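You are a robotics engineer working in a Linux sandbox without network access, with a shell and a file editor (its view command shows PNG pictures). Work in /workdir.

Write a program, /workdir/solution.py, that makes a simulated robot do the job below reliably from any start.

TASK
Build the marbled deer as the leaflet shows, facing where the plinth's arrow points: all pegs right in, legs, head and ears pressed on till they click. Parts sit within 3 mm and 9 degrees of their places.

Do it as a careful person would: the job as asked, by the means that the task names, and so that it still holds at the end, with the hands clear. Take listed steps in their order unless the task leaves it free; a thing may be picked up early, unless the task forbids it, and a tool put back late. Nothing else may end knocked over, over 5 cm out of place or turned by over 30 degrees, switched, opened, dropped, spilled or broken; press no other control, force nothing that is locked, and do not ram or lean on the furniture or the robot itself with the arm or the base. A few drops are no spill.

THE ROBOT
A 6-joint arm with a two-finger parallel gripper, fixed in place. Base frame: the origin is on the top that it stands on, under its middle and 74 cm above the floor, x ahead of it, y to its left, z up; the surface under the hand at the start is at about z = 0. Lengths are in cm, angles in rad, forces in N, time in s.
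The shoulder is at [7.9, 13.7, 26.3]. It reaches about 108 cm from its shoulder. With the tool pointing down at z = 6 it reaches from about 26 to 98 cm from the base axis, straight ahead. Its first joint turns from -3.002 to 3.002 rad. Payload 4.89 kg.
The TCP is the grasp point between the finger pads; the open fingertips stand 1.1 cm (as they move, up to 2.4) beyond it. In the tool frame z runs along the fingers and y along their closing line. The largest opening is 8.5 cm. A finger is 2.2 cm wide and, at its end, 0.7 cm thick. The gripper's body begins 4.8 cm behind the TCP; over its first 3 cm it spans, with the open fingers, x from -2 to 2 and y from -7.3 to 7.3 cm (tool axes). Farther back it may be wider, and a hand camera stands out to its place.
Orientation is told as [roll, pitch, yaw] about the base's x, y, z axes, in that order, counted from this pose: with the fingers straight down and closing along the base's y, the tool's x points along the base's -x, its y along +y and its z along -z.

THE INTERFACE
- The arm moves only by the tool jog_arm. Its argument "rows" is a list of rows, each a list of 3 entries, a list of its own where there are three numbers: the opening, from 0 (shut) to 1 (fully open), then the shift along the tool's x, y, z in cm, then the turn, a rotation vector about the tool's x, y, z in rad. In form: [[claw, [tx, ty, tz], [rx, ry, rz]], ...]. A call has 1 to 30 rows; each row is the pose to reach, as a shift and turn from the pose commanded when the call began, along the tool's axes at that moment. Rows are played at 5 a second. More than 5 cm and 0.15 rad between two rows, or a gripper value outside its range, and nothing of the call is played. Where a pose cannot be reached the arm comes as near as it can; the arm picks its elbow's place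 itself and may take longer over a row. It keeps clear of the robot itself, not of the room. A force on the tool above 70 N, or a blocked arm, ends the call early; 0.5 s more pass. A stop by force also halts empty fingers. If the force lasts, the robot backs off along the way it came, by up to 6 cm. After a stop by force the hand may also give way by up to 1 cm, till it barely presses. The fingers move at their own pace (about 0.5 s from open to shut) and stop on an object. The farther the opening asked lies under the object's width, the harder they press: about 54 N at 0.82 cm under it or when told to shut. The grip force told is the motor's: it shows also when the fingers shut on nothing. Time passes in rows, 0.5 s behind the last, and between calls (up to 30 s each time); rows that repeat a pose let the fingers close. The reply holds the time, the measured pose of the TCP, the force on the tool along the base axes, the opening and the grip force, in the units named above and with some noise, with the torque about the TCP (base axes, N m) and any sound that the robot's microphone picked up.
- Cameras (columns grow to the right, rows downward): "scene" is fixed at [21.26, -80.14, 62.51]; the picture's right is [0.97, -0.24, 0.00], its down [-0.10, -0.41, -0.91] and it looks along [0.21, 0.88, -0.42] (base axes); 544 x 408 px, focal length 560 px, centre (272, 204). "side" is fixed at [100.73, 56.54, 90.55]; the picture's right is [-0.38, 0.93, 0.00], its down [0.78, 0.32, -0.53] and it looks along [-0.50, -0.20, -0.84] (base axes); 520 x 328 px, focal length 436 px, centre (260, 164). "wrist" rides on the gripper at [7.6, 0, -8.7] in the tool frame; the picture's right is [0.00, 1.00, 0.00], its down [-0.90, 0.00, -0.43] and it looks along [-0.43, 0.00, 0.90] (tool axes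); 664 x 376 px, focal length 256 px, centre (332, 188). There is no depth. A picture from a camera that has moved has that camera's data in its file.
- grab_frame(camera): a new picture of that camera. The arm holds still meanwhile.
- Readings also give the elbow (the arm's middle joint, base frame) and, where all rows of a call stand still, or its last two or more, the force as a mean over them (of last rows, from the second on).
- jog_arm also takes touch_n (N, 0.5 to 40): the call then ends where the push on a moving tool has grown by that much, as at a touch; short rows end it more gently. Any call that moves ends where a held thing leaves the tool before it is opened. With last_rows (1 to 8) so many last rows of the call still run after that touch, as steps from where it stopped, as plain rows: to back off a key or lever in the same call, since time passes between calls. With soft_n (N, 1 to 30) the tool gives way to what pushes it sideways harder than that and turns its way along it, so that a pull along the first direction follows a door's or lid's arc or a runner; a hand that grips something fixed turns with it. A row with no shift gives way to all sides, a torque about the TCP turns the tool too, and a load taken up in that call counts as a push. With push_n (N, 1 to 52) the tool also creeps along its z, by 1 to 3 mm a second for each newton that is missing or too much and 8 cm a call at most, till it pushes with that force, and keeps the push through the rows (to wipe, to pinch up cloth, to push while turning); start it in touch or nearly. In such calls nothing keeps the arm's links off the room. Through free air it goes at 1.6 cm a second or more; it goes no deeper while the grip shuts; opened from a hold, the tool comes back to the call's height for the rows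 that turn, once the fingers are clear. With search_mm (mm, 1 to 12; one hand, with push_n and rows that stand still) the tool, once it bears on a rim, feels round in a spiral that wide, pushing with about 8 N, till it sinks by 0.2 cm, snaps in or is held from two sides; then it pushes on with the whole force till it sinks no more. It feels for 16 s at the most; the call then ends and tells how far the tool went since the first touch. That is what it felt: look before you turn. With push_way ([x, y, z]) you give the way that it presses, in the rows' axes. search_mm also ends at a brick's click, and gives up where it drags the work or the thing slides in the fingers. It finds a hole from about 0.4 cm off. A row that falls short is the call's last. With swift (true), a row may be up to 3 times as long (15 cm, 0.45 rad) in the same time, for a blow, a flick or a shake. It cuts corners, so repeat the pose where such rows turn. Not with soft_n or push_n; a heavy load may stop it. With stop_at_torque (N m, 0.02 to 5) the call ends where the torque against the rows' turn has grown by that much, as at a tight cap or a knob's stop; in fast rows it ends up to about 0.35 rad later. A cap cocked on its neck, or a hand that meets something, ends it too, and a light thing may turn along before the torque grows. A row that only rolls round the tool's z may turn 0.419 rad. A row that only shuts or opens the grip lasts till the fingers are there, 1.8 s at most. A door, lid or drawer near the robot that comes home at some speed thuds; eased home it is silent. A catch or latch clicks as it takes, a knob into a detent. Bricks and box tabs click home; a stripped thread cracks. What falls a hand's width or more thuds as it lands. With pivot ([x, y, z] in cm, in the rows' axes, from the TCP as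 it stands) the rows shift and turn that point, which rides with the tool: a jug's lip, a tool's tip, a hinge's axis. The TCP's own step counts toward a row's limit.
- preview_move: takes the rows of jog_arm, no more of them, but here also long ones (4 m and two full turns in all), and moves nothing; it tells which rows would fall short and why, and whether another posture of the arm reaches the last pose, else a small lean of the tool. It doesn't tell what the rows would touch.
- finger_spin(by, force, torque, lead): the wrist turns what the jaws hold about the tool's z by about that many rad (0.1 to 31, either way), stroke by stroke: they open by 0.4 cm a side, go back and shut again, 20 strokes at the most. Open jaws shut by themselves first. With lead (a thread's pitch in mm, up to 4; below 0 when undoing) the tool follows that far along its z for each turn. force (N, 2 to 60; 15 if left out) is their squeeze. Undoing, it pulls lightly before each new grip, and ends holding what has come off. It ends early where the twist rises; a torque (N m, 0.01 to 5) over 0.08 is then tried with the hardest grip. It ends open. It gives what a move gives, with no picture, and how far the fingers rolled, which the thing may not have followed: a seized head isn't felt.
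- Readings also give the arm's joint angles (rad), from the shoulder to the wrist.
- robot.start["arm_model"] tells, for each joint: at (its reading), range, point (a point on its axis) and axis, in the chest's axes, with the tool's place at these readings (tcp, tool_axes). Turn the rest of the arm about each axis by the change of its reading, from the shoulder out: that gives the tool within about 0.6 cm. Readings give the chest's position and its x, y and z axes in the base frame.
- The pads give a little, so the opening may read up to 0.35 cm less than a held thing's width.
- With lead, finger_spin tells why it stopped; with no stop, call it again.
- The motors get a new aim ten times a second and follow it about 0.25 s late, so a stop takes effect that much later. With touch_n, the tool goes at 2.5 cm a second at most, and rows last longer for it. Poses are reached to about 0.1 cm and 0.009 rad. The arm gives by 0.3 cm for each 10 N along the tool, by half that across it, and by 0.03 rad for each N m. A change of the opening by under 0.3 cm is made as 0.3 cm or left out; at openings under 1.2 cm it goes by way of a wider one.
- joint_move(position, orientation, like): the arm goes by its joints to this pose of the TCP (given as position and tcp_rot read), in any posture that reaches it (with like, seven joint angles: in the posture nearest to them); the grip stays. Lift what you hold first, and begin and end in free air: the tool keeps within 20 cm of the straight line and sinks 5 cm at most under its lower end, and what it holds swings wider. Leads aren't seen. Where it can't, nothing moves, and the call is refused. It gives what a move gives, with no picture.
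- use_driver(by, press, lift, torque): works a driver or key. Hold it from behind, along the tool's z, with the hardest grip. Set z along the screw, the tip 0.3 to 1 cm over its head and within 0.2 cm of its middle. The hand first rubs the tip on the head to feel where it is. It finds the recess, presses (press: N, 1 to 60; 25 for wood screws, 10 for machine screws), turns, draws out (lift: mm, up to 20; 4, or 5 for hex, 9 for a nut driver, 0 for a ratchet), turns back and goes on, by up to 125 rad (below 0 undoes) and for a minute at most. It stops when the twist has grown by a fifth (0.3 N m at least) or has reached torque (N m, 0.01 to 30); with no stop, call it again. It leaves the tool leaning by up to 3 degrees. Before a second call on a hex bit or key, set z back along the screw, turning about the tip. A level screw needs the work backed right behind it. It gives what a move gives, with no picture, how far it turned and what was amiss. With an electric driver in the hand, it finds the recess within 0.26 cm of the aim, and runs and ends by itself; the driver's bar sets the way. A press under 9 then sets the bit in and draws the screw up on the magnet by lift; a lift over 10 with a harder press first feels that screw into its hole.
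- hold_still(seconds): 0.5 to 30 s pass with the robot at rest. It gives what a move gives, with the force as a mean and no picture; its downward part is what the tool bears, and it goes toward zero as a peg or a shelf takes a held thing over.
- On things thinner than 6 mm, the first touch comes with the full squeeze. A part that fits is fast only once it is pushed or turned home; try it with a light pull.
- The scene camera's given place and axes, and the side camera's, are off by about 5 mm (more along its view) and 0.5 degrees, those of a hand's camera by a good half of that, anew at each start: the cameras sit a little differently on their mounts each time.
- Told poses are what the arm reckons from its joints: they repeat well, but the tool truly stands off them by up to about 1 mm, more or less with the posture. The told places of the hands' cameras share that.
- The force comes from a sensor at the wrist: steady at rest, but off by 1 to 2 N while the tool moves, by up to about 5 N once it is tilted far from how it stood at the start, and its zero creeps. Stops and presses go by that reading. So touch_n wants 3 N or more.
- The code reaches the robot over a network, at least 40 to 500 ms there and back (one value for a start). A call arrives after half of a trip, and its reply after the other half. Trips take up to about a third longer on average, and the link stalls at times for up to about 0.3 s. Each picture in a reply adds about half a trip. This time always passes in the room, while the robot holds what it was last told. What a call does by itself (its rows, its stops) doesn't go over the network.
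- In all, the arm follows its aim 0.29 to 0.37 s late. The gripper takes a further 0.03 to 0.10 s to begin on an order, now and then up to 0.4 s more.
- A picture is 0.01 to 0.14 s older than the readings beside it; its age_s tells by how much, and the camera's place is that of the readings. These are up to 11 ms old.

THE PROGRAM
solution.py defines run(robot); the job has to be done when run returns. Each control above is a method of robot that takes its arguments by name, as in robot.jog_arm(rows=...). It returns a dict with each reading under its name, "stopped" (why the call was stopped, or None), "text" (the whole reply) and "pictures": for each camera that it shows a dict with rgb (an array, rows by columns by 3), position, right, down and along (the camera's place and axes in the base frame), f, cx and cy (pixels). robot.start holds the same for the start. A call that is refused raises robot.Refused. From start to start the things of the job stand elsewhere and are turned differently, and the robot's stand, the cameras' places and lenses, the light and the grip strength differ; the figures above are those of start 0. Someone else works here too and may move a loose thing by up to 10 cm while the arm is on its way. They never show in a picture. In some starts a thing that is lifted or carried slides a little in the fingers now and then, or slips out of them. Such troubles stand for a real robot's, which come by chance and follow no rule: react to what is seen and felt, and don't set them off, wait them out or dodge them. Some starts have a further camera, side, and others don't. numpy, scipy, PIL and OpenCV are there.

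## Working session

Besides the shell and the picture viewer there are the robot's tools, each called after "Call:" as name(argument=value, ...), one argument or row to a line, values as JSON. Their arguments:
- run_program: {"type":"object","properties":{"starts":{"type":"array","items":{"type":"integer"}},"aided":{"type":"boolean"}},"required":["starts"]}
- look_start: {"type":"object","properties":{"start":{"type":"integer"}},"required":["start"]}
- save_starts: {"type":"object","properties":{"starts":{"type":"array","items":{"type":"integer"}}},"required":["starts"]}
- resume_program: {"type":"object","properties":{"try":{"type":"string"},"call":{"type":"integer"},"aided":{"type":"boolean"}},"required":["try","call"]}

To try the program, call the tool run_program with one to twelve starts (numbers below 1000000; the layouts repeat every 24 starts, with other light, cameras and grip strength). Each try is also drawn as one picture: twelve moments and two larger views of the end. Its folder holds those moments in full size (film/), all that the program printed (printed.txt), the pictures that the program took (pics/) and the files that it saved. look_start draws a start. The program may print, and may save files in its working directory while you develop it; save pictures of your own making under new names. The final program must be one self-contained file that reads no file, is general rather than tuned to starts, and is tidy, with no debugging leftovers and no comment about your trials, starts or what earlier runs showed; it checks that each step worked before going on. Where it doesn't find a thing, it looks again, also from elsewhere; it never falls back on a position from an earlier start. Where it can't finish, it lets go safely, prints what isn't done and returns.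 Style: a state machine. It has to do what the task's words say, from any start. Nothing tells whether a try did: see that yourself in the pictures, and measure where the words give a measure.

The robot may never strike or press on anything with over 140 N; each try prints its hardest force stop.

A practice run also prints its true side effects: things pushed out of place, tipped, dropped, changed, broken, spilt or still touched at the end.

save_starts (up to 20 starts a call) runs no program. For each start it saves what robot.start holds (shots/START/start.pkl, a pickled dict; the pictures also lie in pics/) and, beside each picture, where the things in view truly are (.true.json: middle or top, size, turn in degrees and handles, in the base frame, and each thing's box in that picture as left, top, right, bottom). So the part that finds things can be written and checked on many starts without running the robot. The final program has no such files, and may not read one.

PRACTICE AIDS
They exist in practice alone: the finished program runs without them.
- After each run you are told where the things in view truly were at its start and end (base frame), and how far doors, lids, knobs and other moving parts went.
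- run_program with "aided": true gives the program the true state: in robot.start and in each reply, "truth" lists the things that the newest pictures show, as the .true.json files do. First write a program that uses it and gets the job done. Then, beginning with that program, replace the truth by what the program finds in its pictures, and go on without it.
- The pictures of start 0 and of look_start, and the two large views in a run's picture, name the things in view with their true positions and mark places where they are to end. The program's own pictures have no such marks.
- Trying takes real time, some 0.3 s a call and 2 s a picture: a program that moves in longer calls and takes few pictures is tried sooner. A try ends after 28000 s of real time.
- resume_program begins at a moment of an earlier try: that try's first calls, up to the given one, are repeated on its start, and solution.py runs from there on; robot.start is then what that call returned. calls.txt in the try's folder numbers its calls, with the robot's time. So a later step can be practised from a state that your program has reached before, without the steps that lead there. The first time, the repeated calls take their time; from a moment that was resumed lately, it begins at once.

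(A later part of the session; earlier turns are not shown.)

```bash
cd /workdir; cat dev/src/l_*.py | head -620
```

```text
# ---------------------------------------------------------------- the builder

AS_GRIPPED = np.array([0.025, 0.025, 0.025, 0.03, 0.015, 0.04])
IN_HAND = np.array([0.1, 0.03, 0.1, 0.04, 0.1, 0.08])
SLID_IN_HAND = np.array([0.25, 0.04, 0.25, 0.08, 0.15, 0.08])
FLUSH = np.array([1, 1.6, 1, 0.1, 1, 0.1])
PLAY_IN_FIT = np.array([0.06, 0.06, 0.05, 0.015, 0.015, 0.03])
LOOSE_IN_FIT = np.array([0.3, 0.3, 0.3, 0.1, 0.1, 0.1])
GIVE, CAUGHT, ENTERED, SUNK = 0.025, 0.07, 0.22, 0.45
MOST_TROUBLES, MOST_GRIPS, MOST_EARLY_GRIPS, MOST_PROBES, MOST_PRESSES = 14, 18, 5, 18, 4


class Builder(Scout):
    """The state machine: each state does one thing, checks it, and returns the next state."""

    def __init__(self, robot):
        super().__init__(robot)
        self.ready = self.engaged = False
        self.step = self.part = self.grasp = self.gripped = self.seat = self.stop = self.focus = None
        self.options, self.views, self.failed = [], [], []
        self.troubles, self.grips, self.presses = Counter(), Counter(), Counter()
        self.aims = self.reviews = self.clicks_at_grip = 0

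    def run(self, state):
        while state is not None:
            try:
                state = state()
            except Exception as trouble:
                name = self.step.name if self.step else "survey"
                print(f"{name}: {trouble}")
                log("TROUBLE", state.__name__, trouble if isinstance(trouble, Trouble) else _tb.format_exc()[-600:])
                self.troubles[name] += 1
                state = None if state == self.finish else self.recover if self.troubles[name] < MOST_TROUBLES else self.finish
        left = [step.name for step in STEPS if step.name not in self.table.built or step.name in self.unsure]
        print("Not done: " + ", ".join(left) if left else "The deer is built.")

    # ------------------------------------------------------------ states

    def survey(self):
        table = self.table
        views = self.find_fixtures()
        around = self.calibrate(21, [])
        self.focus = table.plinth[:3, 3]
        self.search(views + around, self.focus)
        if table.missing(0):
            self.look_again(self.focus, True)
        self.wary = False
        self.calibrate(16, around)
        self.ready = True
        return self.choose

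    def choose(self):
        """Takes up the next step of the leaflet and its part; but first any part that would be hemmed in by its turn."""
        table = self.table
        for step in STEPS:
            if step.name in table.built and step.name in self.unsure and self.presses[step.name] < MOST_PRESSES:
                self.step = step
                return self.check
        due = table.due()
        if not due:
            return self.review
        keep(self, due[0].name)
        ahead = itertools.product(reversed(due[1:]), table.things) if len(due) == len(STEPS) else ()
        step, hemmed = next(((step, part) for step, part in ahead if part.kind == step.kind and self.needs_moving(part, step)), (due[0], None))
        if step is not self.step:
            self.step, self.failed = step, []
            log("=====", step.name, "EARLY" if hemmed else "", round(_time.time() - _STATE['t0']))
        if self.grips[step.name] >= MOST_GRIPS:
            return self.finish
        parts = [part for part in table.like(step.kind) if part.kind == step.kind or part.score < 1 or self.troubles[step.name] % 3 == 2]
        if not parts:
            raise Trouble(f"the {step.kind} is not in sight")
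        self.part = hemmed or min(parts, key=lambda part: (part.kind != step.kind, part.snags, np.linalg.norm(part.place - table.plinth[:3, 3])))
        return self.examine

    def examine(self):
        self.focus = self.part.place
        self.views = self.inspect(self.part)
        if self.part.kind != self.step.kind or self.grips[self.step.name] >= MOST_GRIPS:
            return self.choose
        return self.plan if self.step is self.table.due()[0] else self.forestall

    def forestall(self):
        """Plans to move a part, ahead of its turn, out of where it would be hemmed in."""
        part, step, table = self.part, self.step, self.table
        if not self.needs_moving(part, step):
            return self.choose
        options, solids = self.grasps_to_try(True), table.solids(part) + table.growth(step)
        to_seat = seat_costs(options, table.plinth @ SEATS[step.name], step, solids)
        _, self.stop, self.options = stopover(part, options, pick_costs(options, part.lying, table.solids(part)), to_seat, table.free_spots(part), solids)
        return self.pick if self.options else self.nudge

    def plan(self):
        """Finds a grasp that takes the part straight to its seat, or else to a place to take it anew."""
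        part, step, table = self.part, self.step, self.table
        solids, self.options = table.solids(part), []
        if part.score < 1 + DOUBTFUL + 0.12 and table.in_groove(part) and not part.snags:
            return self.nudge
        for spare in (False, True):
            options = self.grasps_to_try(spare)
            to_pick, to_seat = pick_costs(options, part.lying, solids), seat_costs(options, table.seat(step), step, solids)
            self.options, self.stop = ranked(options, own_costs(options) + to_pick + to_seat), None
            direct = self.options[0].cost if self.options else np.inf
            if direct < 5 + part.stopovers:
                return self.pick
        cost, pose, firsts = stopover(part, options, to_pick, to_seat, table.free_spots(part), solids)
        log("stopover", direct, cost, pose is not None and pose[2].round(2))
        if cost + 2 * part.stopovers < direct:
            self.options, self.stop = firsts, pose
        return self.pick if self.options and part.snags < 3 else self.nudge

    def nudge(self):
        """Pushes a part that can't be grasped as it lies to where there is more room."""
        hand, part, table = self.hand, self.part, self.table
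        self.grips[self.step.name] += 1
        solids, home = table.solids(part), table.plinth[:3, 3]
        later = solids + table.growth(self.step)
        choices = [sweeps(part, block, solids, later, home) for block in table.like("block") if table.in_groove(part)] + [shoves(part, solids, later, home)]
        for path in itertools.chain(*(itertools.islice(paths, 6) for paths in choices)):
            if self.travel(path[0] @ frame(-Z * 4), SHOVE_WIDTH, path[::4] + path[-1:]):
                break
        else:
            part.snags, part.at_ease = part.snags + 1, True
            if self.options or self.step is not table.due()[0]:
                return self.pick if self.options else self.choose
            raise Trouble(f"the {part.kind} can be neither grasped nor pushed as it lies")
        log("nudge", (path[-1] - path[0])[:3, 3], lean(path[0]), lean(path[-1]))
        hand.settle(path[0] @ frame(-Z * 4))
        self.engaged, way = True, unit((path[-1] - path[0])[:3, 3] * [1, 1, 0])
        if self.reach_round(path[0]):
            hand.play([shifted(pose, (hand.aim - path[0])[:3, 3]) for pose in path[1:]], touch_n=8)
            tips = carry(hand.pose, Z * tip_reach(SHOVE_WIDTH))
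            part.pose = shifted(part.pose, way * max(tips @ way + 1.1 - (carry(part.pose, part.shape.points) @ way).min(), 0))
            hand.move(shifted(hand.aim, -0.3 * way))
        self.withdraw()
        part.score, part.snags = 0.0, 0
        return self.examine

    def pick(self):
        hand = self.hand
        self.part.snags += 1
        self.grip(self.part, self.options, self.table.solids(self.part))
        self.table.things.remove(self.part)
        hand.move(shifted(hand.aim, Z * 3), 0.5)
        self.views, self.aims = [self.look()], 0
        self.find_in_hand(self.views[0])
        return self.aim if self.stop is None else self.set_down

    def set_down(self):
        hand, part = self.hand, self.part
        self.carry_to(shifted(self.stop @ inverse(self.held.pose), Z * 2.5))
        self.find_in_hand(self.look())
        hand.settle(shifted(self.stop @ inverse(self.held.pose), Z * 0.5))
        hand.feel(-Z * 0.7, 3.5, 0.06)
        part.pose, part.score, part.snags, part.stopovers = hand.pose @ self.held.pose, 0.0, 0, part.stopovers + 1
        self.table.things.append(part)
        self.let_go()
        self.failed = []
        return self.examine

    def aim(self):
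        """Brings the part before its seat, and measures the part and the seat from there."""
        hand, step, table = self.hand, self.step, self.table
        self.seat = table.seat(step)
        self.carry_to(self.hand_at(step.depth + 2.0))
        views = []
        before = hand.aim
        for pose in self.seat_viewpoints():
            hand.go(straight(hand.aim, before) + straight(before, pose))
            views.append(self.look())
        self.find_in_hand(views[-1])
        self.find_seat(views)
        hand.go(straight(hand.aim, before) + straight(before, self.hand_at(step.depth + 2.0)))
        hand.settle(self.hand_at(step.depth + 0.5))
        views.append(self.look())
        self.find_in_hand(views[-1])
        self.find_seat(views)
        if clearance(self.hand_at(0), hand_balls(hand.width), table.solids())[0] < -0.25:
            raise Trouble(f"the {step.kind} sits so in the fingers that they would be in the way")
        return self.insert

    def insert(self):
        """Feels for the socket, where it was seen and then round about, and works the part in where it catches."""
        hand, step = self.hand, self.step
        hand.settle(self.hand_at(step.depth + 0.35))
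        rim = self.slide_in()
        shifts, deepest, wiggles = self.probes(rim - step.depth), self.short_of(), self.wiggles()
        for _ in range(MOST_PROBES):
            if self.is_in(rim):
                break
            hand.move(self.drawn_back(hand.aim, rim + 0.3), 0.3)
            pose = wiggles.pop(0) if wiggles and deepest < rim - CAUGHT else shifted(self.hand_at(0), shifts.pop(0))
            log("probe", twist(self.seat, self.drawn_back(pose, 0) @ self.held.pose).round(2))
            hand.settle(self.drawn_back(pose, rim + 0.3))
            self.slide_in(rim)
            rim = max(rim, self.short_of())
            if self.short_of() < deepest - CAUGHT:
                deepest, wiggles = self.short_of(), self.wiggles()
        if not self.is_in(rim):
            self.aims += 1
            hand.move(self.drawn_back(hand.aim, step.depth + 2.0), 0.3)
            if self.aims < 2:
                return self.aim
            raise Trouble(f"the {step.name} does not go in")
        self.note_fitted()
        return self.push_home

    def push_home(self):
        """Presses a part that clicks until it does, and lets go."""
        hand, step = self.hand, self.step
        before = self.clicks_at_grip
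        for force in (20, 30, 38, 45, 52) if step.clicks else ():
            if hand.clicks == before and self.short_of() > -SUNK:
                hand.push(self.way(), force, 12)
                log("push", force, self.short_of())
        if hand.clicks > before or not step.clicks:
            self.unsure.discard(step.name)
        self.let_go()
        return self.check

    def check(self):
        """Measures how the part sits."""
        step, table = self.step, self.table
        place, views = carry(table.seat(step), SHAPES[step.kind].middle), [self.look()]
        screens = table.surroundings() + table.deer_solids(step.name)
        for slant in (0.5, 0.6, 0.3):
            views.append(self.look_at(place, 14 + SHAPES[step.kind].radius, views, slant, screens))
            result = self.measure(step, views)
            if result.score > SURE and self.sits_well(step, result):
                break
        return self.settle_up(step, result) or self.choose

    def press(self):
        """Takes hold of a part that is not right in, and pushes it home."""
        step, table = self.step, self.table
        self.presses[step.name] += 1
        self.seat = table.seat(step)
        part, solids = Thing(step.kind, table.plinth @ table.built[step.name]), table.surroundings() + table.deer_solids(step.name)
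        options = grasps(step.kind)
        costs = own_costs(options) + sum(seat_costs(options, pose, step, solids, False) for pose in (part.pose, self.seat))
        self.grip(part, ranked(options, costs), solids)
        self.slide_in(step.depth)
        return self.push_home

    def poke(self):
        """Pushes a level peg right in with the shut fingertips, which leaves it free to find its own line."""
        hand, step, table = self.hand, self.step, self.table
        self.presses[step.name] += 1
        self.seat, shape = table.seat(step), SHAPES[step.kind]
        way, back = self.way(), step.peg - step.way * (9 - first_hit(shape.solids, step.peg - 9 * step.way, step.way[None])[0])
        place = carry(table.plinth @ table.built[step.name], back)
        run_up = (carry(self.seat, back) - place) @ way + 0.8
        poses = pokes(place + way * (run_up - 0.8), way)
        gaps = clearance(poses, hand_balls(0), table.surroundings() + table.deer_solids(step.name))
        poses = [pose for pose in poses[gaps > 0.6] if clearance(shifted(pose, -way * run_up), hand_balls(0), table.solids())[0] > 0.4]
        pose = next((pose for pose in poses[:10] if self.travel(shifted(pose, -way * (run_up + 1.5)), 0, [pose])), None)
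        if pose is None:
            return self.press
        hand.settle(shifted(pose, -way * run_up))
        self.engaged = True
        hand.feel(way * (run_up + 0.25), 4, 0.05)
        log("poked", (hand.pose - pose)[:3, 3] @ way, hand.reading["force"])
        hand.go(straight(hand.aim, shifted(pose, -way * 0.3), 0.08) + [shifted(pose, -way * 2)])
        self.engaged = False
        self.unsure.discard(step.name)
        return self.check

    def review(self):
        """Looks at the deer from all sides, and goes back to any part that has shifted."""
        self.reviews += 1
        views = self.look_round_deer()
        for step in STEPS:
            if self.reviews < 4 and self.may_come_off(step):
                result = self.measure(step, views)
                state = self.settle_up(step, result) if result.seen > 60 else None
                if state:
                    self.step = step
                    return state
        return self.finish

    def recover(self):
        """Frees the hand after a trouble, and finds out how things are now, on the deer and on the table."""
        hand, step, table = self.hand, self.step, self.table
        if not self.ready:
            table.things = []
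            return self.survey
        if self.grasp is not None:
            self.failed.append(self.grasp)
        if self.held is not None and step.name not in table.built:
            if hand.holds:
                self.lay_aside()
            elif step.onto in table.built and apart(hand.pose @ self.held.pose, table.seat(step))[0] < 5:
                self.note_fitted()
< truncated lines 294-348 >
...fore grip", result.score, result.seen, twist(part.pose, result.pose)[:3])
        snap("pregrasp", [(view, part.shape, result.pose, screens)])
        if result.score < 0.4 and result.seen > 20:
            raise Trouble(f"the {part.kind} is no longer where it was")
        part.pose = result.pose
        goal = part.pose @ grasp.hand
        hand.settle(goal @ frame(-Z * 4))
        self.grasp = grasp
        low = tip_height(goal, grasp.width) < 0.25
        goal = shifted(goal, Z * (0.25 - tip_height(goal, grasp.width)) * low)
        if not self.reach_round(goal):
            raise Trouble(f"the fingers met something on their way round the {part.kind}")
        if low:
            hand.touch_down(grasp.width)
        self.clicks_at_grip = hand.clicks
        hand.set_opening(grasp.width - 1.0, gently=True)
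        log("gripped", hand.width - grasp.width)
        if not -0.45 < hand.width - grasp.width < 0.25:
            raise Trouble(f"the fingers did not close on the {part.kind} as they should")
        inside = inverse(hand.pose) @ part.pose
        squaring = np.cross(inside[:3, :3] @ grasp.hand[:3, 1], Y) * grasp.flush
        self.gripped = frame(carry(inside, grasp.centre) * [1, 0, 1], turn(squaring) @ inside[:3, :3]) @ frame(-grasp.centre)
        self.held = Thing(part.kind, self.gripped)

    def reach_round(self, goal):
        """Feels the open fingers forward to a pose, or else a little to the sides of it; returns whether they got there."""
        hand = self.hand
        for aside in (0, 0.16, -0.16, 0.32, -0.32):
            pose = goal @ frame(X * aside)
            if aside:
                back = pose @ frame(Z * (twist(goal, hand.pose)[2] - 0.5))
                hand.move(hand.aim @ frame(-Z * 0.5))
                hand.settle(back)
            if not hand.feel((pose - hand.aim)[:3, 3], 6, 0.25) or apart(hand.pose, pose)[0] < 0.2:
                return True
            log("met something", aside, twist(pose, hand.pose))
        return False

    def find_in_hand(self, view):
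        """Measures how the part sits in the fingers: much as it was gripped, unless it is seen to have slid."""
        held, pivot = self.held, self.grasp.centre
        deer = self.table.deer([name for name in self.table.built if name != self.step.name]).moved(self.table.plinth)
        views, place = [view.bare.behind(deer.moved(inverse(view.holder)).solids)], carry(self.gripped, pivot)
        if not self.hand.holds:
            raise Trouble(f"the {held.kind} is no longer in the fingers")

        def slide(result):
            return apart(self.gripped @ frame(pivot), result.pose @ frame(pivot))

        def evidence(result):
            return (result.score - 0.45) * result.seen / max(best.seen, 1) - np.dot(slide(result), [0.08, 0.15])

        hold = FLUSH if self.grasp.flush else 1
        best = fit(held.shape, self.gripped, views, AS_GRIPPED * hold, NEAR + FINE, pivot=pivot)
        slid = fit(held.shape, best.pose, views, IN_HAND * hold, NEAR + FINE, prior=self.gripped, pivot=pivot)
        if slid.score < 0.85 or self.aims:
            starts = [frame(place + (x, 0, z), Y * angle) @ frame(-place) @ self.gripped
                      for x, z, angle in itertools.product((-0.4, 0, 0.4), (-0.4, 0, 0.4), (-0.4, -0.2, 0, 0.2, 0.4))]
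            far = max((fit(held.shape, start, views, SLID_IN_HAND * hold, (5,) + NEAR, pivot=pivot) for start in starts), key=evidence)
            slid = far if evidence(far) > evidence(slid) + (0.03 if self.aims else 0.1) else slid
        shift, angle = slide(best)
        log("in hand", best.score, slid.score, evidence(slid) - evidence(best), *[np.r_[carry(T, pivot) - carry(self.gripped, pivot), Rotation.from_matrix(T[:3, :3] @ self.gripped[:3, :3].T).as_rotvec()].round(2) for T in (best.pose, slid.pose)])
        if evidence(slid) > evidence(best) + (-0.03 if shift > 0.13 or angle > 0.1 else 0.03 if self.aims else 0.09):
            log("SLID")
            best, self.gripped = slid, slid.pose
        snap("inhand", [(views[-1], held.shape, best.pose)])
        if best.score < DOUBTFUL - 0.1:
            raise Trouble(f"the {held.kind} can't be made out in the fingers")
        held.pose = best.pose

    def carry_to(self, pose):
        if not self.travel(pose):
            raise NoWay(f"there is no way to carry the {self.held.kind}")

    def lay_aside(self):
        """Lowers what the fingers hold onto a free place on the table."""
        hand = self.hand
        height = 2.5 + 2 * self.held.shape.radius
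        poses = [upright(frame(spot, turn(Z * yaw) @ hand.aim[:3, :3]), height) for spot in self.table.free_spots() for yaw in (0, 1.6, -1.6)]
        if not any(self.travel(pose) for pose in poses):
            raise NoWay(f"there is no place to lay the {self.held.kind} aside")
        hand.feel(Z * (tip_reach(hand.width) + 0.2 - height), 4, 0.2)

    def let_go(self):
        hand = self.hand
        hand.set_opening(max(min(self.grasp.width + RELEASE_PLAY, FULL_WIDTH), hand.opening), gently=True)
        self.held = self.grasp = None
        self.withdraw()

    def withdraw(self):
        """Draws the fingers back along their length, as far as the arm can."""
        self.engaged, poses = False, straight(self.hand.aim, self.hand.aim @ frame(-Z * 4), 0.6)
        poses = list(itertools.compress(poses, posture_margin(joints(np.array(poses))) > -50))
        if poses:
            self.hand.go(poses)

    # ------------------------------------------------------------ fitting a part

    def way(self):
        return self.seat[:3, :3] @ self.step.way

    def hand_at(self, out):
        """The hand's pose with the held part so far out from its seat."""
        return shifted(self.seat, -self.way() * out) @ inverse(self.held.pose)

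    def short_of(self):
        """How far the held part still is from its seat."""
        return (self.hand_at(0) - self.hand.pose)[:3, 3] @ self.way()

    def is_in(self, rim):
        """Whether the held part is so far past the socket's rim that only a push is wanting."""
        return self.short_of() < (rim - ENTERED if self.step.clicks else self.step.depth / 2)

    def drawn_back(self, pose, out):
        """A pose of the hand, shifted along the way until the held part is so far out from its seat."""
        return shifted(pose, self.way() * ((self.hand_at(out) - pose)[:3, 3] @ self.way()))

    def seat_viewpoints(self):
        """Two poses a little to the sides of the hand's, from which the most shows of the deer round the seat."""
        table, here, view = self.table, self.hand.aim, self.views[-1]
        sides = [sign * here[:3, axis] for axis in (0, 1) for sign in (-1, 1)]
        poses = [shifted(here, side * far + Z * up) for side in sides for far in (3, 5.5) for up in (0.5, 3)]
        gaps = [clearance(straight(here, pose, 1.0), self.balls(), table.solids()).min() for pose in poses]
        poses = [pose for pose, gap in zip(poses, gaps) if gap > min(0.6, max(gaps) - 0.1)]
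        middle, shown = carry(inverse(table.plinth) @ self.seat, self.held.shape.middle), []
        for pose in poses:
            edges = outline(table.deer(), table.plinth, view.moved(pose @ inverse(view.holder)), table.surroundings())
            shown.append(np.exp(-np.linalg.norm(edges.points - middle, axis=1) / 3).sum() + 1)
        first = poses[np.argmax(shown)]
        return first, poses[np.argmax([count * apart(pose, first)[0] for pose, count in zip(poses, shown)])]

    def find_deer(self, views, without=None, screens=()):
        """The plinth's pose as the arm reckons it in these views."""
        table = self.table
        shape = table.deer([name for name in table.built if name != without])
        return fit(shape, table.plinth, views, ARM_ERROR, NEAR, table.surroundings() + list(screens), slack=0.07)

    def find_seat(self, views):
        table, step = self.table, self.step
        whole = self.find_deer(views)
        log("deer", whole.score, whole.seen, twist(table.plinth, whole.pose))
        if whole.score < DOUBTFUL:
            raise Trouble("the deer is not as it should be")
        onto = whole.pose @ table.built[step.onto]
        if step.onto != "plinth":
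            others = table.deer([name for name in table.built if name != step.onto]).moved(whole.pose).solids
            onto = fit(SHAPES[KINDS[step.onto]], onto, views, PLAY_IN_FIT, FINE, table.surroundings() + others).pose
        snap("seat", [(v, SHAPES[KINDS[step.onto]], onto, table.deer_solids(step.onto)) for v in views[-1:]])
        self.seat = onto @ step.seat

    def probes(self, early):
        """Shifts at which to feel for a socket whose rim was met that early, likeliest first: a picture tells least along its line of sight."""
        hand, way = self.hand, self.way()
        sight = hand.pose[:3, :3] @ unit(self.held.place - hand.camera.mount[:3, 3])
        doubt = np.linalg.inv(0.08 ** 2 * np.eye(3) + 0.15 ** 2 * np.outer(sight, sight))
        across = self.seat[:3, :3].T[np.abs(self.step.way) < 0.5]
        shifts = [0.16 * np.array(cell) @ across for cell in itertools.product(range(-3, 4), repeat=2) if any(cell)]
        return sorted(shifts, key=lambda shift: (way * early - shift) @ doubt @ (way * early - shift))

    def wiggles(self):
        """The hand's pose, turned a little about the peg or shifted a little across it."""
        step, part = self.step, self.hand.pose @ self.held.pose
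        turns = [frame(step.peg, step.way * angle) @ frame(-step.peg) for angle in (0.04, -0.04, 0.08, -0.08)]
        shifts = [frame(side * axis) for axis in np.eye(3)[np.abs(step.way) < 0.5] for side in (0.1, -0.1)]
        return [part @ move @ inverse(self.held.pose) for move in turns[:2] + shifts + turns[2:]]

    def slide_in(self, rim=None):
        """Feels the held part along its way, harder while it seems to go in; returns how far from the seat the socket's rim lies.

        A level peg that bears on its socket's floor tips the deer rather than sliding, so it is drawn out and put in higher.
        """
        hand, step, way = self.hand, self.step, self.way()
        free, start, near, level = hand.rest(), self.short_of(), 0.35 if step.clicks else 0.12, way[2] > -0.5
        forces = (3.5, 4.2, 5, 6.5, 8) if level else (4, 7, 10, 13)
        for force in forces:
            hand.feel(way * max((self.hand_at(-0.25) - hand.aim)[:3, 3] @ way, 0.1), force, 0.08)
            felt, short = hand.rest() - free, self.short_of()
            rim = rim or max(short, step.depth - 0.1)
            log("touch", force, short, felt @ self.seat[:3, :3])
            wedged = level and short < rim - 0.05 and felt[2] > (3.2 if short < near else 1.5) and force < forces[-1]
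            if not wedged and (short < near or hand.clicks > self.clicks_at_grip or force > 4 and short > rim - 0.05):
                break
            if wedged:
                hand.move(self.drawn_back(hand.aim, start), 0.3)
            hand.move(shifted(hand.aim, np.clip(GIVE * (felt - way * (felt @ way)), -0.1, 0.1)))
        return rim

    def note_fitted(self):
        self.unsure.add(self.step.name)
        self.table.built[self.step.name] = self.table.built[self.step.onto] @ self.step.seat

    # ------------------------------------------------------------ judging the deer

    def may_come_off(self, step):
        """Whether nothing holds a step's part on the deer: neither a click nor a later part."""
        built = self.table.built
        covered = any(other.onto == step.name and other.name in built for other in STEPS) or step.kind == "collar" and "head" in built
        return not covered and not (step.clicks and step.name in built and step.name not in self.unsure)

    def take_stock(self):
        """Finds out which parts have come off the deer, and which are on it after all."""
        table, views = self.table, self.look_round_deer()
        for step in [step for step in STEPS if self.grips[step.name] and step.onto in table.built and self.may_come_off(step)][::-1]:
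            result = self.measure(step, views)
            if step.name not in table.built and result.score > DOUBTFUL + 0.15 and result.seen > 60:
                log("ON AFTER ALL", step.name)
                table.built[step.name] = result.pose
                self.unsure.add(step.name)
            elif result.score < DOUBTFUL if step.name in self.unsure else result.score < DOUBTFUL - 0.1 and result.seen > 60:
                log("NOT ON", step.name)
                table.built.pop(step.name, None)

    def measure(self, step, views):
        """How a built part sits: its pose in the plinth's axes."""
        table, shape = self.table, SHAPES[step.kind]
        whole = self.find_deer(views, step.name, shape.moved(table.seat(step)).solids)
        seat = whole.pose @ table.built[step.onto] @ step.seat
        screens = table.surroundings() + table.deer([name for name in table.built if name != step.name]).moved(whole.pose).solids
        best = fit(shape, seat, views, PLAY_IN_FIT if step.clicks and step.name not in self.unsure else LOOSE_IN_FIT, NEAR + FINE, screens)
        for out in (0.5, 1.0, 1.5) if best.score < SURE else ():
            other = fit(shape, seat @ frame(-step.way * out), views, 2 * LOOSE_IN_FIT, WIDE, screens)
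            best = other if other.score > best.score + 0.1 else best
        log("CHECK", step.name, best.score, best.seen, twist(seat, best.pose), "deer", whole.score)
        snap("check", [(v, shape, best.pose, screens) for v in views[-2:]])
        return best._replace(pose=inverse(whole.pose) @ best.pose)

    def sits_well(self, step, result):
        """Whether a part is right in; a level peg gets one push in any case unless it is well within the mark."""
        middle = frame(SHAPES[step.kind].middle)
        off = twist(self.table.built[step.onto] @ step.seat @ middle, result.pose @ middle)
        mark = 0.12 if step.way[2] == 0 and not self.presses[step.name] else 0.2
        return -off[:3] @ step.way < mark or step.clicks and step.name not in self.unsure

    def settle_up(self, step, result):
        """Notes how a part was found to sit; returns the state that puts it right, if it needs that."""
        table = self.table
        if result.score < DOUBTFUL - 0.1 and (step.name in self.unsure or not step.clicks):
            del table.built[step.name]
            self.step, self.focus = step, table.plinth[:3, 3]
            raise Trouble(f"the {step.name} is not in its place")
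        if result.score > DOUBTFUL:
            table.built[step.name] = result.pose
        if not self.sits_well(step, result):
            self.unsure.add(step.name)
        elif not step.clicks:
            self.unsure.discard(step.name)
        if step.name in self.unsure and self.presses[step.name] < MOST_PRESSES:
            return self.poke if step.way[2] == 0 else self.press
        return None


def run(robot):
    builder = Builder(robot)
    builder.run(builder.survey)
```

```bash
cd /workdir; sed -n 285,352p dev/src/l_builder.py
```

```text
            table.things = []
            return self.survey
        if self.grasp is not None:
            self.failed.append(self.grasp)
        if self.held is not None and step.name not in table.built:
            if hand.holds:
                self.lay_aside()
            elif step.onto in table.built and apart(hand.pose @ self.held.pose, table.seat(step))[0] < 5:
                self.note_fitted()
        if self.held is not None:
            self.focus = hand.pose[:3, 3]
        if self.grasp is not None:
            self.let_go()
        if self.engaged:
            self.withdraw()
        self.rise(13)
        self.wary = True
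        self.follow_plinth()
        self.take_stock()
        self.look_again(self.focus, self.troubles[step.name] >= 3)
        return self.choose

    def finish(self):
        """Leaves the hand empty, open and clear."""
        if self.held is not None and self.hand.holds:
            with contextlib.suppress(Trouble):
                self.lay_aside()
        if self.grasp is not None:
            self.let_go()
        self.rise(38)

    # ------------------------------------------------------------ holding a part

    def needs_moving(self, part, step):
        """Whether a part would be hard to pick up at its step, and harder than it is now."""
        table, options = self.table, grasps(part.kind)
        if part.at_ease or self.grips[step.name] + self.troubles[step.name] >= MOST_EARLY_GRIPS:
            return False
        then = (own_costs(options) + pick_costs(options, part.lying, table.foreseen(step, part))).min()
        part.at_ease = then < SPARE or then < (own_costs(options) + pick_costs(options, part.lying, table.solids(part))).min() + 1.5
        log("at ease", part.kind, then, part.at_ease) if then > 2 else None
        return not part.at_ease

    def grasps_to_try(self, spare):
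        """The part's grasps, with or without the spare ones; those like one that has failed cost more."""
        options = grasps(self.part.kind) + [grasp for block in self.table.like("block") for grasp in groove_grasps(self.part, block)]
        return [grasp._replace(cost=grasp.cost + 1.5 * sum(likeness_of(grasp, other) for other in self.failed))
                for grasp in options if spare or grasp.cost < SPARE]

    def grip(self, part, options, screens):
        """Closes the fingers on a part, with the first of these grasps that the hand can get to."""
        hand = self.hand
        self.grips[self.step.name] += 1
        for grasp in options[:12]:
            opening = min(grasp.width + PICK_PLAY, FULL_WIDTH)
            if self.travel(part.pose @ grasp.hand @ frame(-Z * 4), opening, [part.pose @ grasp.hand]):
                break
        else:
            self.failed += options[:12:4]
            raise NoWay(f"there is no way to the {part.kind}")
        log("grasp", round(grasp.cost, 1), "width", grasp.width, "line", grasp.hand[:3, 1].round(1), "along", grasp.hand[:3, 2].round(1), "lean", lean(hand.aim))
        view = self.look()
        result = fit(part.shape, part.pose, [view], [0.1, 0.1, 0.02, 0.01, 0.01, 0.02], NEAR, screens)
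        log("before grip", result.score, result.seen, twist(part.pose, result.pose)[:3])
        snap("pregrasp", [(view, part.shape, result.pose, screens)])
        if result.score < 0.4 and result.seen > 20:
            raise Trouble(f"the {part.kind} is no longer where it was")
        part.pose = result.pose
```

```bash
cd /workdir; cat dev/src/k_scout.py
```

```text
# ---------------------------------------------------------------- looking round

ON_TABLE = np.array([1.0, 1.0, 0.1, 0.004, 0.004, 0.2])
ARM_ERROR = np.array([0.08, 0.08, 0.06, 0.003, 0.003, 0.004])
LOOKOUT_HEIGHT = 45.0
UNKNOWN_GROUND = box((-150, -150, 0), (150, 150, 9.5), "none")
SURE, DOUBTFUL = 0.75, 0.5


class Scout:
    """Moves the hand about, and finds out with its camera how things lie."""

    def __init__(self, robot):
        self.hand, self.table = Hand(robot), Table()
        self.held, self.wary, self.pads, self.unsure = None, True, [], set()

    def balls(self):
        """Balls that fill the open hand, or the hand and what it holds."""
        if self.held is None:
            return hand_balls(FULL_WIDTH)
        return np.r_[hand_balls(self.hand.width), [np.r_[solid.middle, 0.9 * solid.radius] for solid in self.held.solids]]

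    def obstacles(self):
        """What the hand has to keep clear of: while it is wary, a part may be anywhere on the table."""
        return self.table.solids() + [UNKNOWN_GROUND] * self.wary

    def travel(self, T, opening=FULL_WIDTH, then=()):
        """Goes to T if there is a free way and the poses after it are in reach, and returns whether it did; empty fingers go to that opening."""
        hand, empty = self.hand, self.held is None
        floor = LOOKOUT_HEIGHT - 4 if self.table.leaflet is None else 12.5 * empty
        poses = route(hand.aim, T, hand_balls(opening) if empty else self.balls(), self.obstacles(), floor)
        if poses is None or not hand.reaches(poses + list(then)):
            log("no way", poses is not None)
            return False
        hand.opening = opening if empty else hand.opening
        hand.go(poses)
        return True

    def climb(self, height):
        """Works the hand upward from wherever it is; returns whether it has moved."""
        poses = climb(self.hand.aim, height, self.balls(), self.obstacles())
        if len(poses) > 1:
            self.hand.go(poses, touch_n=6)
        return len(poses) > 1

    def rise(self, height):
        """Lifts the hand to at least that height and points it down."""
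        here = self.hand.aim
        if here[2, 3] > height - 0.5 and lean(here) < 0.8:
            return
        poses = [shifted(upright(here, max(height, here[2, 3]) + up), inward(here[:3, 3]) * by) for by in (0, 6, 12, 22) for up in (0, 8, 16)]
        if not any(self.travel(pose) for pose in itertools.compress(poses, clearance(poses, self.balls(), self.obstacles()) > 1.5)):
            self.climb(height)

    def look(self):
        view = self.hand.look()
        return view.behind(arm_screens(view.holder)[:-1] if self.held is None else [solid.moved(view.holder) for solid in self.held.solids])

    def look_at(self, place, distance, earlier=(), slant=0.0, screens=(), towards=None):
        """A picture of a place, from another side than the earlier views or along towards."""
        mount = self.hand.camera.mount
        poses, distances, slants = viewpoints(place, distance + np.array([0, 3, 7, 13, 22]), (-0.4, 0, 0.25, 0.5, 0.75), mount)
        gaps = clearance(poses, self.balls(), self.obstacles())
        sights = (poses @ mount)[:, :3, 2]
        cost = 0.25 * np.abs(np.nan_to_num(joints(poses)) - joints(self.hand.aim)).max(1) + 0.15 * (distances - distance) + 1.5 * np.abs(slants - slant)
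        for view in earlier:
            cost += 3 * ramp(sights @ unit(place - view.pose[:3, 3]), 0.8, 1.0)
        if towards is not None:
            cost += 6 * (1 - sights @ towards)
        some = sorted(np.flatnonzero(gaps > 1.2), key=lambda i: cost[i])[:60]
        poses = poses[sorted(some, key=lambda i: cost[i] + 4 * hidden_share((poses[i] @ mount)[:3, 3], place, 1.5, screens))[:8]]
        if not (any(map(self.travel, poses)) or len(poses) and self.climb(30) and any(map(self.travel, poses))):
            raise NoWay("there is no way to a place to look from")
        return self.look()

    # ------------------------------------------------------------ the fixtures

    def hover(self, place):
        """Takes the hand high above a place, or near there."""
        above = frame(place * [1, 1, 0] + LOOKOUT_HEIGHT * Z, turn(Z * polar(place)[1]) @ HAND_DOWN)
        if not any(self.travel(shifted(above, inward(place) * by)) for by in (0, 5, 10, 16)):
            raise NoWay("the plinth seems out of reach")

    def look_round(self):
        """Three pictures to all sides of the hand, and those of the fixed cameras."""
        hand, views, q = self.hand, [], joints(self.hand.aim)
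        for roll in np.array([2.1, 0, -2.1]) * np.sign(q[5] + 1e-6):
            hand.go(by_joints(hand.aim, links(np.r_[q[:5], roll][None])[0][0]))
            views.append(self.look())
        return views + [hand.look_from(name) for name in hand.fixed_cameras]

    def find_fixtures(self):
        """Finds the plinth, the leaflet and the wall; returns the pictures taken."""
        hand, table = self.hand, self.table
        self.climb(LOOKOUT_HEIGHT)
        self.find_pads()
        views = self.look_round()
        place, vote = find_dark_disc(views)
        log("disc", place, vote)
        if vote < 0.4:
            raise Trouble("the plinth is not in sight")
        self.hover(place)
        views = [view for view in views if view.camera is hand.camera] + self.look_round()
        matches = recognise(["plinth"], place, views, [], tries=6)
        leaflet, vote = find_leaflet(views, place)
        log("plinth", matches[0].score, matches[0].pose[:3, 3], "leaflet", leaflet.score, vote)
        if not matches or vote < 0.3:
            raise Trouble("the plinth and the leaflet can't be made out")
        table.plinth, table.leaflet = matches[0].pose, Thing("leaflet", leaflet.pose)
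        table.walls = [box((-25, 12, 0), (80, 40, 150), "none").moved(leaflet.pose)]
        for side in (-1, 1):
            views.append(self.look_at(carry(leaflet.pose, (10 * side, 5, 22)), 35, slant=0.6, towards=leaflet.pose[:3, :3] @ unit([0, 1, -0.6])))
        leaflet, vote = find_leaflet(views, place)
        wall, wall_vote = find_wall(views, leaflet.pose)
        log("leaflet", leaflet.score, vote, "wall", wall_vote, twist(leaflet.pose, wall)[[1, 5]])
        table.leaflet.pose = leaflet.pose
        if wall_vote > 0.1:
            table.walls = [box((-150, -0.5, 0), (150, 40, 150), "none").moved(wall)]
        return [view for view in views if view.camera is hand.camera]

    def find_pads(self):
        """Finds roughly where the camera truly sits, from how the pads show in it."""
        hand, camera, self.pads, found = self.hand, self.hand.camera, [], []
        for width in (2.5, FULL_WIDTH):
            hand.set_opening(width)
            view = hand.look().bare
            view.screens = []
            self.pads.append([pad_shape(hand.width), np.eye(4), [view], [0.01] * 3 + [1e-3] * 3])
        for offset in itertools.product((0, -0.25, 0.25, -0.5, 0.5), (0, -0.3, 0.3), (0, -0.45, 0.45)):
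            camera.mount = camera.told @ frame(offset)
            calibrate(camera, [[shape, np.eye(4), views, spread] for shape, _, views, spread in self.pads], (6, 4, 3, 2, 1.5, 1))
            found.append((np.mean([fit(shape, T, views, spread, (1,)).score for shape, T, views, spread in self.pads]), camera.mount))
        camera.mount = max(found, key=lambda entry: entry[0])[1]
        log("pads", max(entry[0] for entry in found), twist(camera.told, camera.mount))

    def calibrate(self, distance, earlier):
        """Finds where the camera truly sits, from the pads and from the plinth seen from all sides."""
        hand, table, views = self.hand, self.table, []
        for slant in (0, 0, 0, 0.4):
            views.append(self.look_at(carry(table.plinth, 1.6 * Z), distance, views, slant, table.surroundings()))
        screened = [view.behind(table.surroundings()) for view in views + earlier]
        start = recognise(["plinth"], table.plinth[:3, 3], views, table.surroundings(), tries=6, most_views=4)[0].pose
        start, arrow = along_arrow(fit(table.deer(), start, screened, ON_TABLE, WIDE).pose, screened)
        start = fit(table.deer(), start, screened, ON_TABLE, WIDE).pose
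        plinth = [table.deer(), shifted(start, -Z * start[2, 3]), screened, [1, 1, 0.004, 0.003, 0.003, 0.2]]
        calibrate(hand.camera, self.pads + [plinth], NEAR + FINE)
        result = fit(table.deer(), plinth[1], screened, ON_TABLE, FINE)
        log("camera", twist(hand.camera.told, hand.camera.mount), "plinth", result.score, result.pose[:3, 3], "arrow", arrow)
        snap("calib", [(v, table.deer(), result.pose) for v in screened[:4]])
        if min(result.score, arrow) < DOUBTFUL:
            raise Trouble("the plinth and its arrow can't be made out")
        table.plinth = result.pose
        return views

    def match_deer(self, start, views, spread, widths):
        """Fits the plinth and the parts that are surely on it to these views."""
        table = self.table
        sure, doubted = ([name for name in table.built if (name in self.unsure) == doubt] for doubt in (False, True))
        return fit(table.deer(sure), start, views, spread, widths, table.surroundings() + table.deer(doubted).moved(start).solids)

    def follow_plinth(self):
        """Makes sure that the plinth still stands where it did, and finds it anew if it has been moved."""
        table, screens = self.table, self.table.surroundings()
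        views = [self.look_at(table.plinth[:3, 3], 32, slant=0.5, screens=screens)]
        if self.match_deer(table.plinth, views, ARM_ERROR, NEAR).score > DOUBTFUL + 0.1:
            return
        self.hover(table.plinth[:3, 3])
        place, views = find_dark_disc(self.look_round())[0], []
        if np.linalg.norm(place - table.plinth[:3, 3]) > 15:
            place = table.plinth[:3, 3]
        for _ in range(3):
            views.append(self.look_at(place, 32 if len(table.built) > 3 else 22, views, 0.4, screens))
        places = [table.plinth[:3, 3]] + [match.pose[:3, 3] for match in recognise(["plinth"], place, views, screens, tries=6)[:2]]
        starts = [frame(place, turn(Z * angle) @ table.plinth[:3, :3]) for place in places for angle in (0, -0.3, 0.3, -0.6, 0.6, -0.9, 0.9)]
        best = max((self.match_deer(start, views, ON_TABLE, WIDE + FINE) for start in starts), key=lambda result: result.score)
        log("plinth anew", best.score, twist(table.plinth, best.pose))
        if best.score < DOUBTFUL:
            raise Trouble("the deer can't be made out")
        table.plinth = best.pose

    def look_round_deer(self):
        """Pictures of the deer from four sides; notes it if they show that the plinth has shifted."""
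        table, views, screens = self.table, [], self.table.surroundings()
        middle = carry(table.plinth, Z * table.deer().points[:, 2].max() / 2)
        for side in np.arange(4) * np.pi / 2 + np.pi / 4:
            with contextlib.suppress(NoWay):
                views.append(self.look_at(middle, 25, views, 0.7, screens, table.plinth[:3, :3] @ turn(Z * side) @ unit([1, 0, -0.6])))
        if not views:
            raise NoWay("there is no way to look at the deer")
        result = self.match_deer(table.plinth, views, ON_TABLE, WIDE + FINE)
        shift, angle = apart(table.plinth, result.pose)
        log("round deer", result.score, shift, angle)
        if result.score > DOUBTFUL + 0.1 and (shift > 0.2 or angle > 0.03):
            table.plinth = result.pose
        return views

    # ------------------------------------------------------------ the loose things

    def make_out(self, kinds, place, views, screens, **options):
        """The best matches at a place; next to the block or the plinth a part may be raised and turned anyhow."""
        matches = recognise(kinds, place, views, screens, **options)
        for rests, enough in ((raised, 0.9), (tumbled, 0.8)):
            best = max([match.score for match in matches], default=0)
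            if kinds != ["block"] and best < enough and (self.table.is_uneven(place) or rests is tumbled and 0.35 < best < 0.65):
                matches += recognise(kinds, place, views, screens, rests, **options)
        return sorted(matches, key=merit, reverse=True)

    def identify(self, colour, place, views):
        """Notes the thing of that colour at a place, if there is one; adds pictures until two near ones show it."""
        table = self.table
        kinds = sorted({kind for kind in table.wanted() if MAIN_COLOUR[kind] == colour})
        screens, radius = table.solids(), min(SHAPES[kind].radius for kind in kinds)
        for _ in range(2):
            near = [view for view in views if np.linalg.norm(view.pose[:3, 3] - place) < 28 + 2 * radius]
            near = [patch.view for patch in best_patches(place, radius, near, screens, 2)] if near else []
            if len(near) < 2 or unit(place - near[0].pose[:3, 3]) @ unit(place - near[1].pose[:3, 3]) > 0.93:
                views.append(self.look_at(place, 20 + radius, near[:1], screens=screens))
        matches = self.make_out(kinds, place, views, screens)
        log("spot", colour, place.round(), [(m.kind, round(float(m.score), 2), round(float(m.pose[2, 2]), 1)) for m in matches[:2]])
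        if matches and matches[0].score > DOUBTFUL - (0.25 if table.in_groove(matches[0]) else 0.1):
            table.add(Thing(*matches[0]))

    def sort_out(self, views, tried, least_vote):
        """Goes through the spots of colour that nothing known explains, while things of that colour are missing or in doubt."""
        table, ground = self.table, self.table.ground(0.6)
        for colour in SIGNS:
            while any(MAIN_COLOUR[kind] == colour for kind in table.missing(SURE)):
                needed = least_vote if any(MAIN_COLOUR[kind] == colour for kind in table.missing(DOUBTFUL)) else 0.65
                places = [place for place, vote in find_spots(views, colour, ground, table.explaining(colour)) if vote > needed
                          and all(other != colour or np.linalg.norm((place - where)[:2]) > 2 for other, where in tried)]
                if not places:
                    break
                tried.append((colour, places[0]))
                with contextlib.suppress(NoWay):
                    self.identify(colour, places[0], views)

    def search(self, views, focus, thorough=False):
        """Finds the missing things, if thorough also those in doubt: in these views, then in new ones farther and farther from the focus."""
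        table, tried = self.table, []
        places = table.ground(4) + Z
        places = places[np.argsort(np.linalg.norm(places - focus, axis=1))]
        while True:
            self.sort_out(views, tried, 0.3 if thorough else 0.45)
            screens = table.solids()
            seen = sum(view.shows(places, screens) * (np.linalg.norm(places - view.pose[:3, 3], axis=1) < 60) for view in views)
            places = places[np.zeros(len(places)) + seen < 2]
            if not len(places) or not table.missing(thorough * (DOUBTFUL + 0.15)):
                return
            log("search", places[0].round(), table.missing(0))
            with contextlib.suppress(NoWay):
                for _ in range(2):
                    views.append(self.look_at(places[0], 32, views[-1:], slant=-0.4, screens=screens))
            places = places[np.linalg.norm(places - places[0], axis=1) > 14]

    def look_again(self, focus, thorough):
        """Looks round a place anew, forgets the things that have gone from where they were, and finds the missing ones."""
        table, views, gone = self.table, [], []
        for _ in range(3):
            views.append(self.look_at(focus * [1, 1, 0], 33, views, slant=-0.2, screens=table.deer_solids()))
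        for thing in list(table.things):
            screens = table.solids(thing)
            patches = best_patches(thing.place, thing.shape.radius + 2, views, screens, 2)
            if len(patches) == 2 and np.linalg.norm((thing.place - focus)[:2]) < 25:
                result = refine(thing.kind, thing.pose, [patch.view for patch in patches], screens, FINE)
                if judge(thing.kind, result, patches).score < 0.45:
                    log("gone", thing.kind)
                    table.things.remove(thing)
                    gone.append(Thing(thing.kind, thing.pose, 0.0))
        self.search(views, focus, thorough)
        for thing in gone:
            table.add(thing)
        self.wary = False

    def inspect(self, part):
        """Looks closely at a loose part until it is clear what it is and how it lies; returns the pictures."""
        table, place = self.table, part.place
        screens, distance = table.solids(part), 12.5 + 0.9 * part.shape.radius
        kinds = sorted({kind for kind in table.wanted() if MAIN_COLOUR[kind] == MAIN_COLOUR[part.kind]} | {part.kind})
        views = [self.look_at(place, distance, screens=screens)]
        if part.score > DOUBTFUL and refine(part.kind, part.pose, views, screens, WIDE).score < 0.3:
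            table.things.remove(part)
            raise Trouble(f"the {part.kind} is no longer where it was")
        hints, front = [part], heading(part.pose[:3, 1] if abs(part.pose[2, 1]) < 0.7 else part.pose[:3, 0])
        for side in (None, front, front + np.pi, front + np.pi / 2):
            towards = None if side is None else turn(Z * side) @ unit([1, 0, -0.7])
            views.append(self.look_at(place, distance, views, 0.3 if side is None else 0.6, screens, towards))
            matches = self.make_out(kinds, place, views, screens, most_views=len(views), hints=hints)
            best = matches[0] if matches else Match(part.kind, part.pose, 0.0)
            rivals = [match for match in matches if differ(match, best)][:1]
            log("inspect", best.kind, best.score, best.pose[2].round(2), [(m.kind, round(float(m.score), 2), round(float(m.pose[2, 2]), 1)) for m in rivals])
            if best.score < 0.3 or best.score > SURE and all((merit(best) - merit(rival)) * len(views) > 0.16 for rival in rivals):
                break
            hints = [best] + rivals
        snap("inspect", [(v, SHAPES[best.kind], best.pose, screens) for v in views])
        table.things.remove(part)
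        if best.score < DOUBTFUL - 0.2 * table.in_groove(best):
            raise Trouble(f"the {part.kind} can't be made out where it was")
        part.kind, part.pose, part.score = best.kind, best.pose, 1 + best.score
        table.add(part)
        for thing in table.things:
            if thing is not part and min(solid.gap(part.place) for solid in thing.solids) < 8:
                result = refine(thing.kind, thing.pose, views, table.solids(thing), WIDE)
                log("   next to", thing.kind, result.score, result.seen, twist(thing.pose, result.pose).round(2))
                thing.pose = result.pose if result.score > 0.65 and result.seen > 100 else thing.pose
        return views
```

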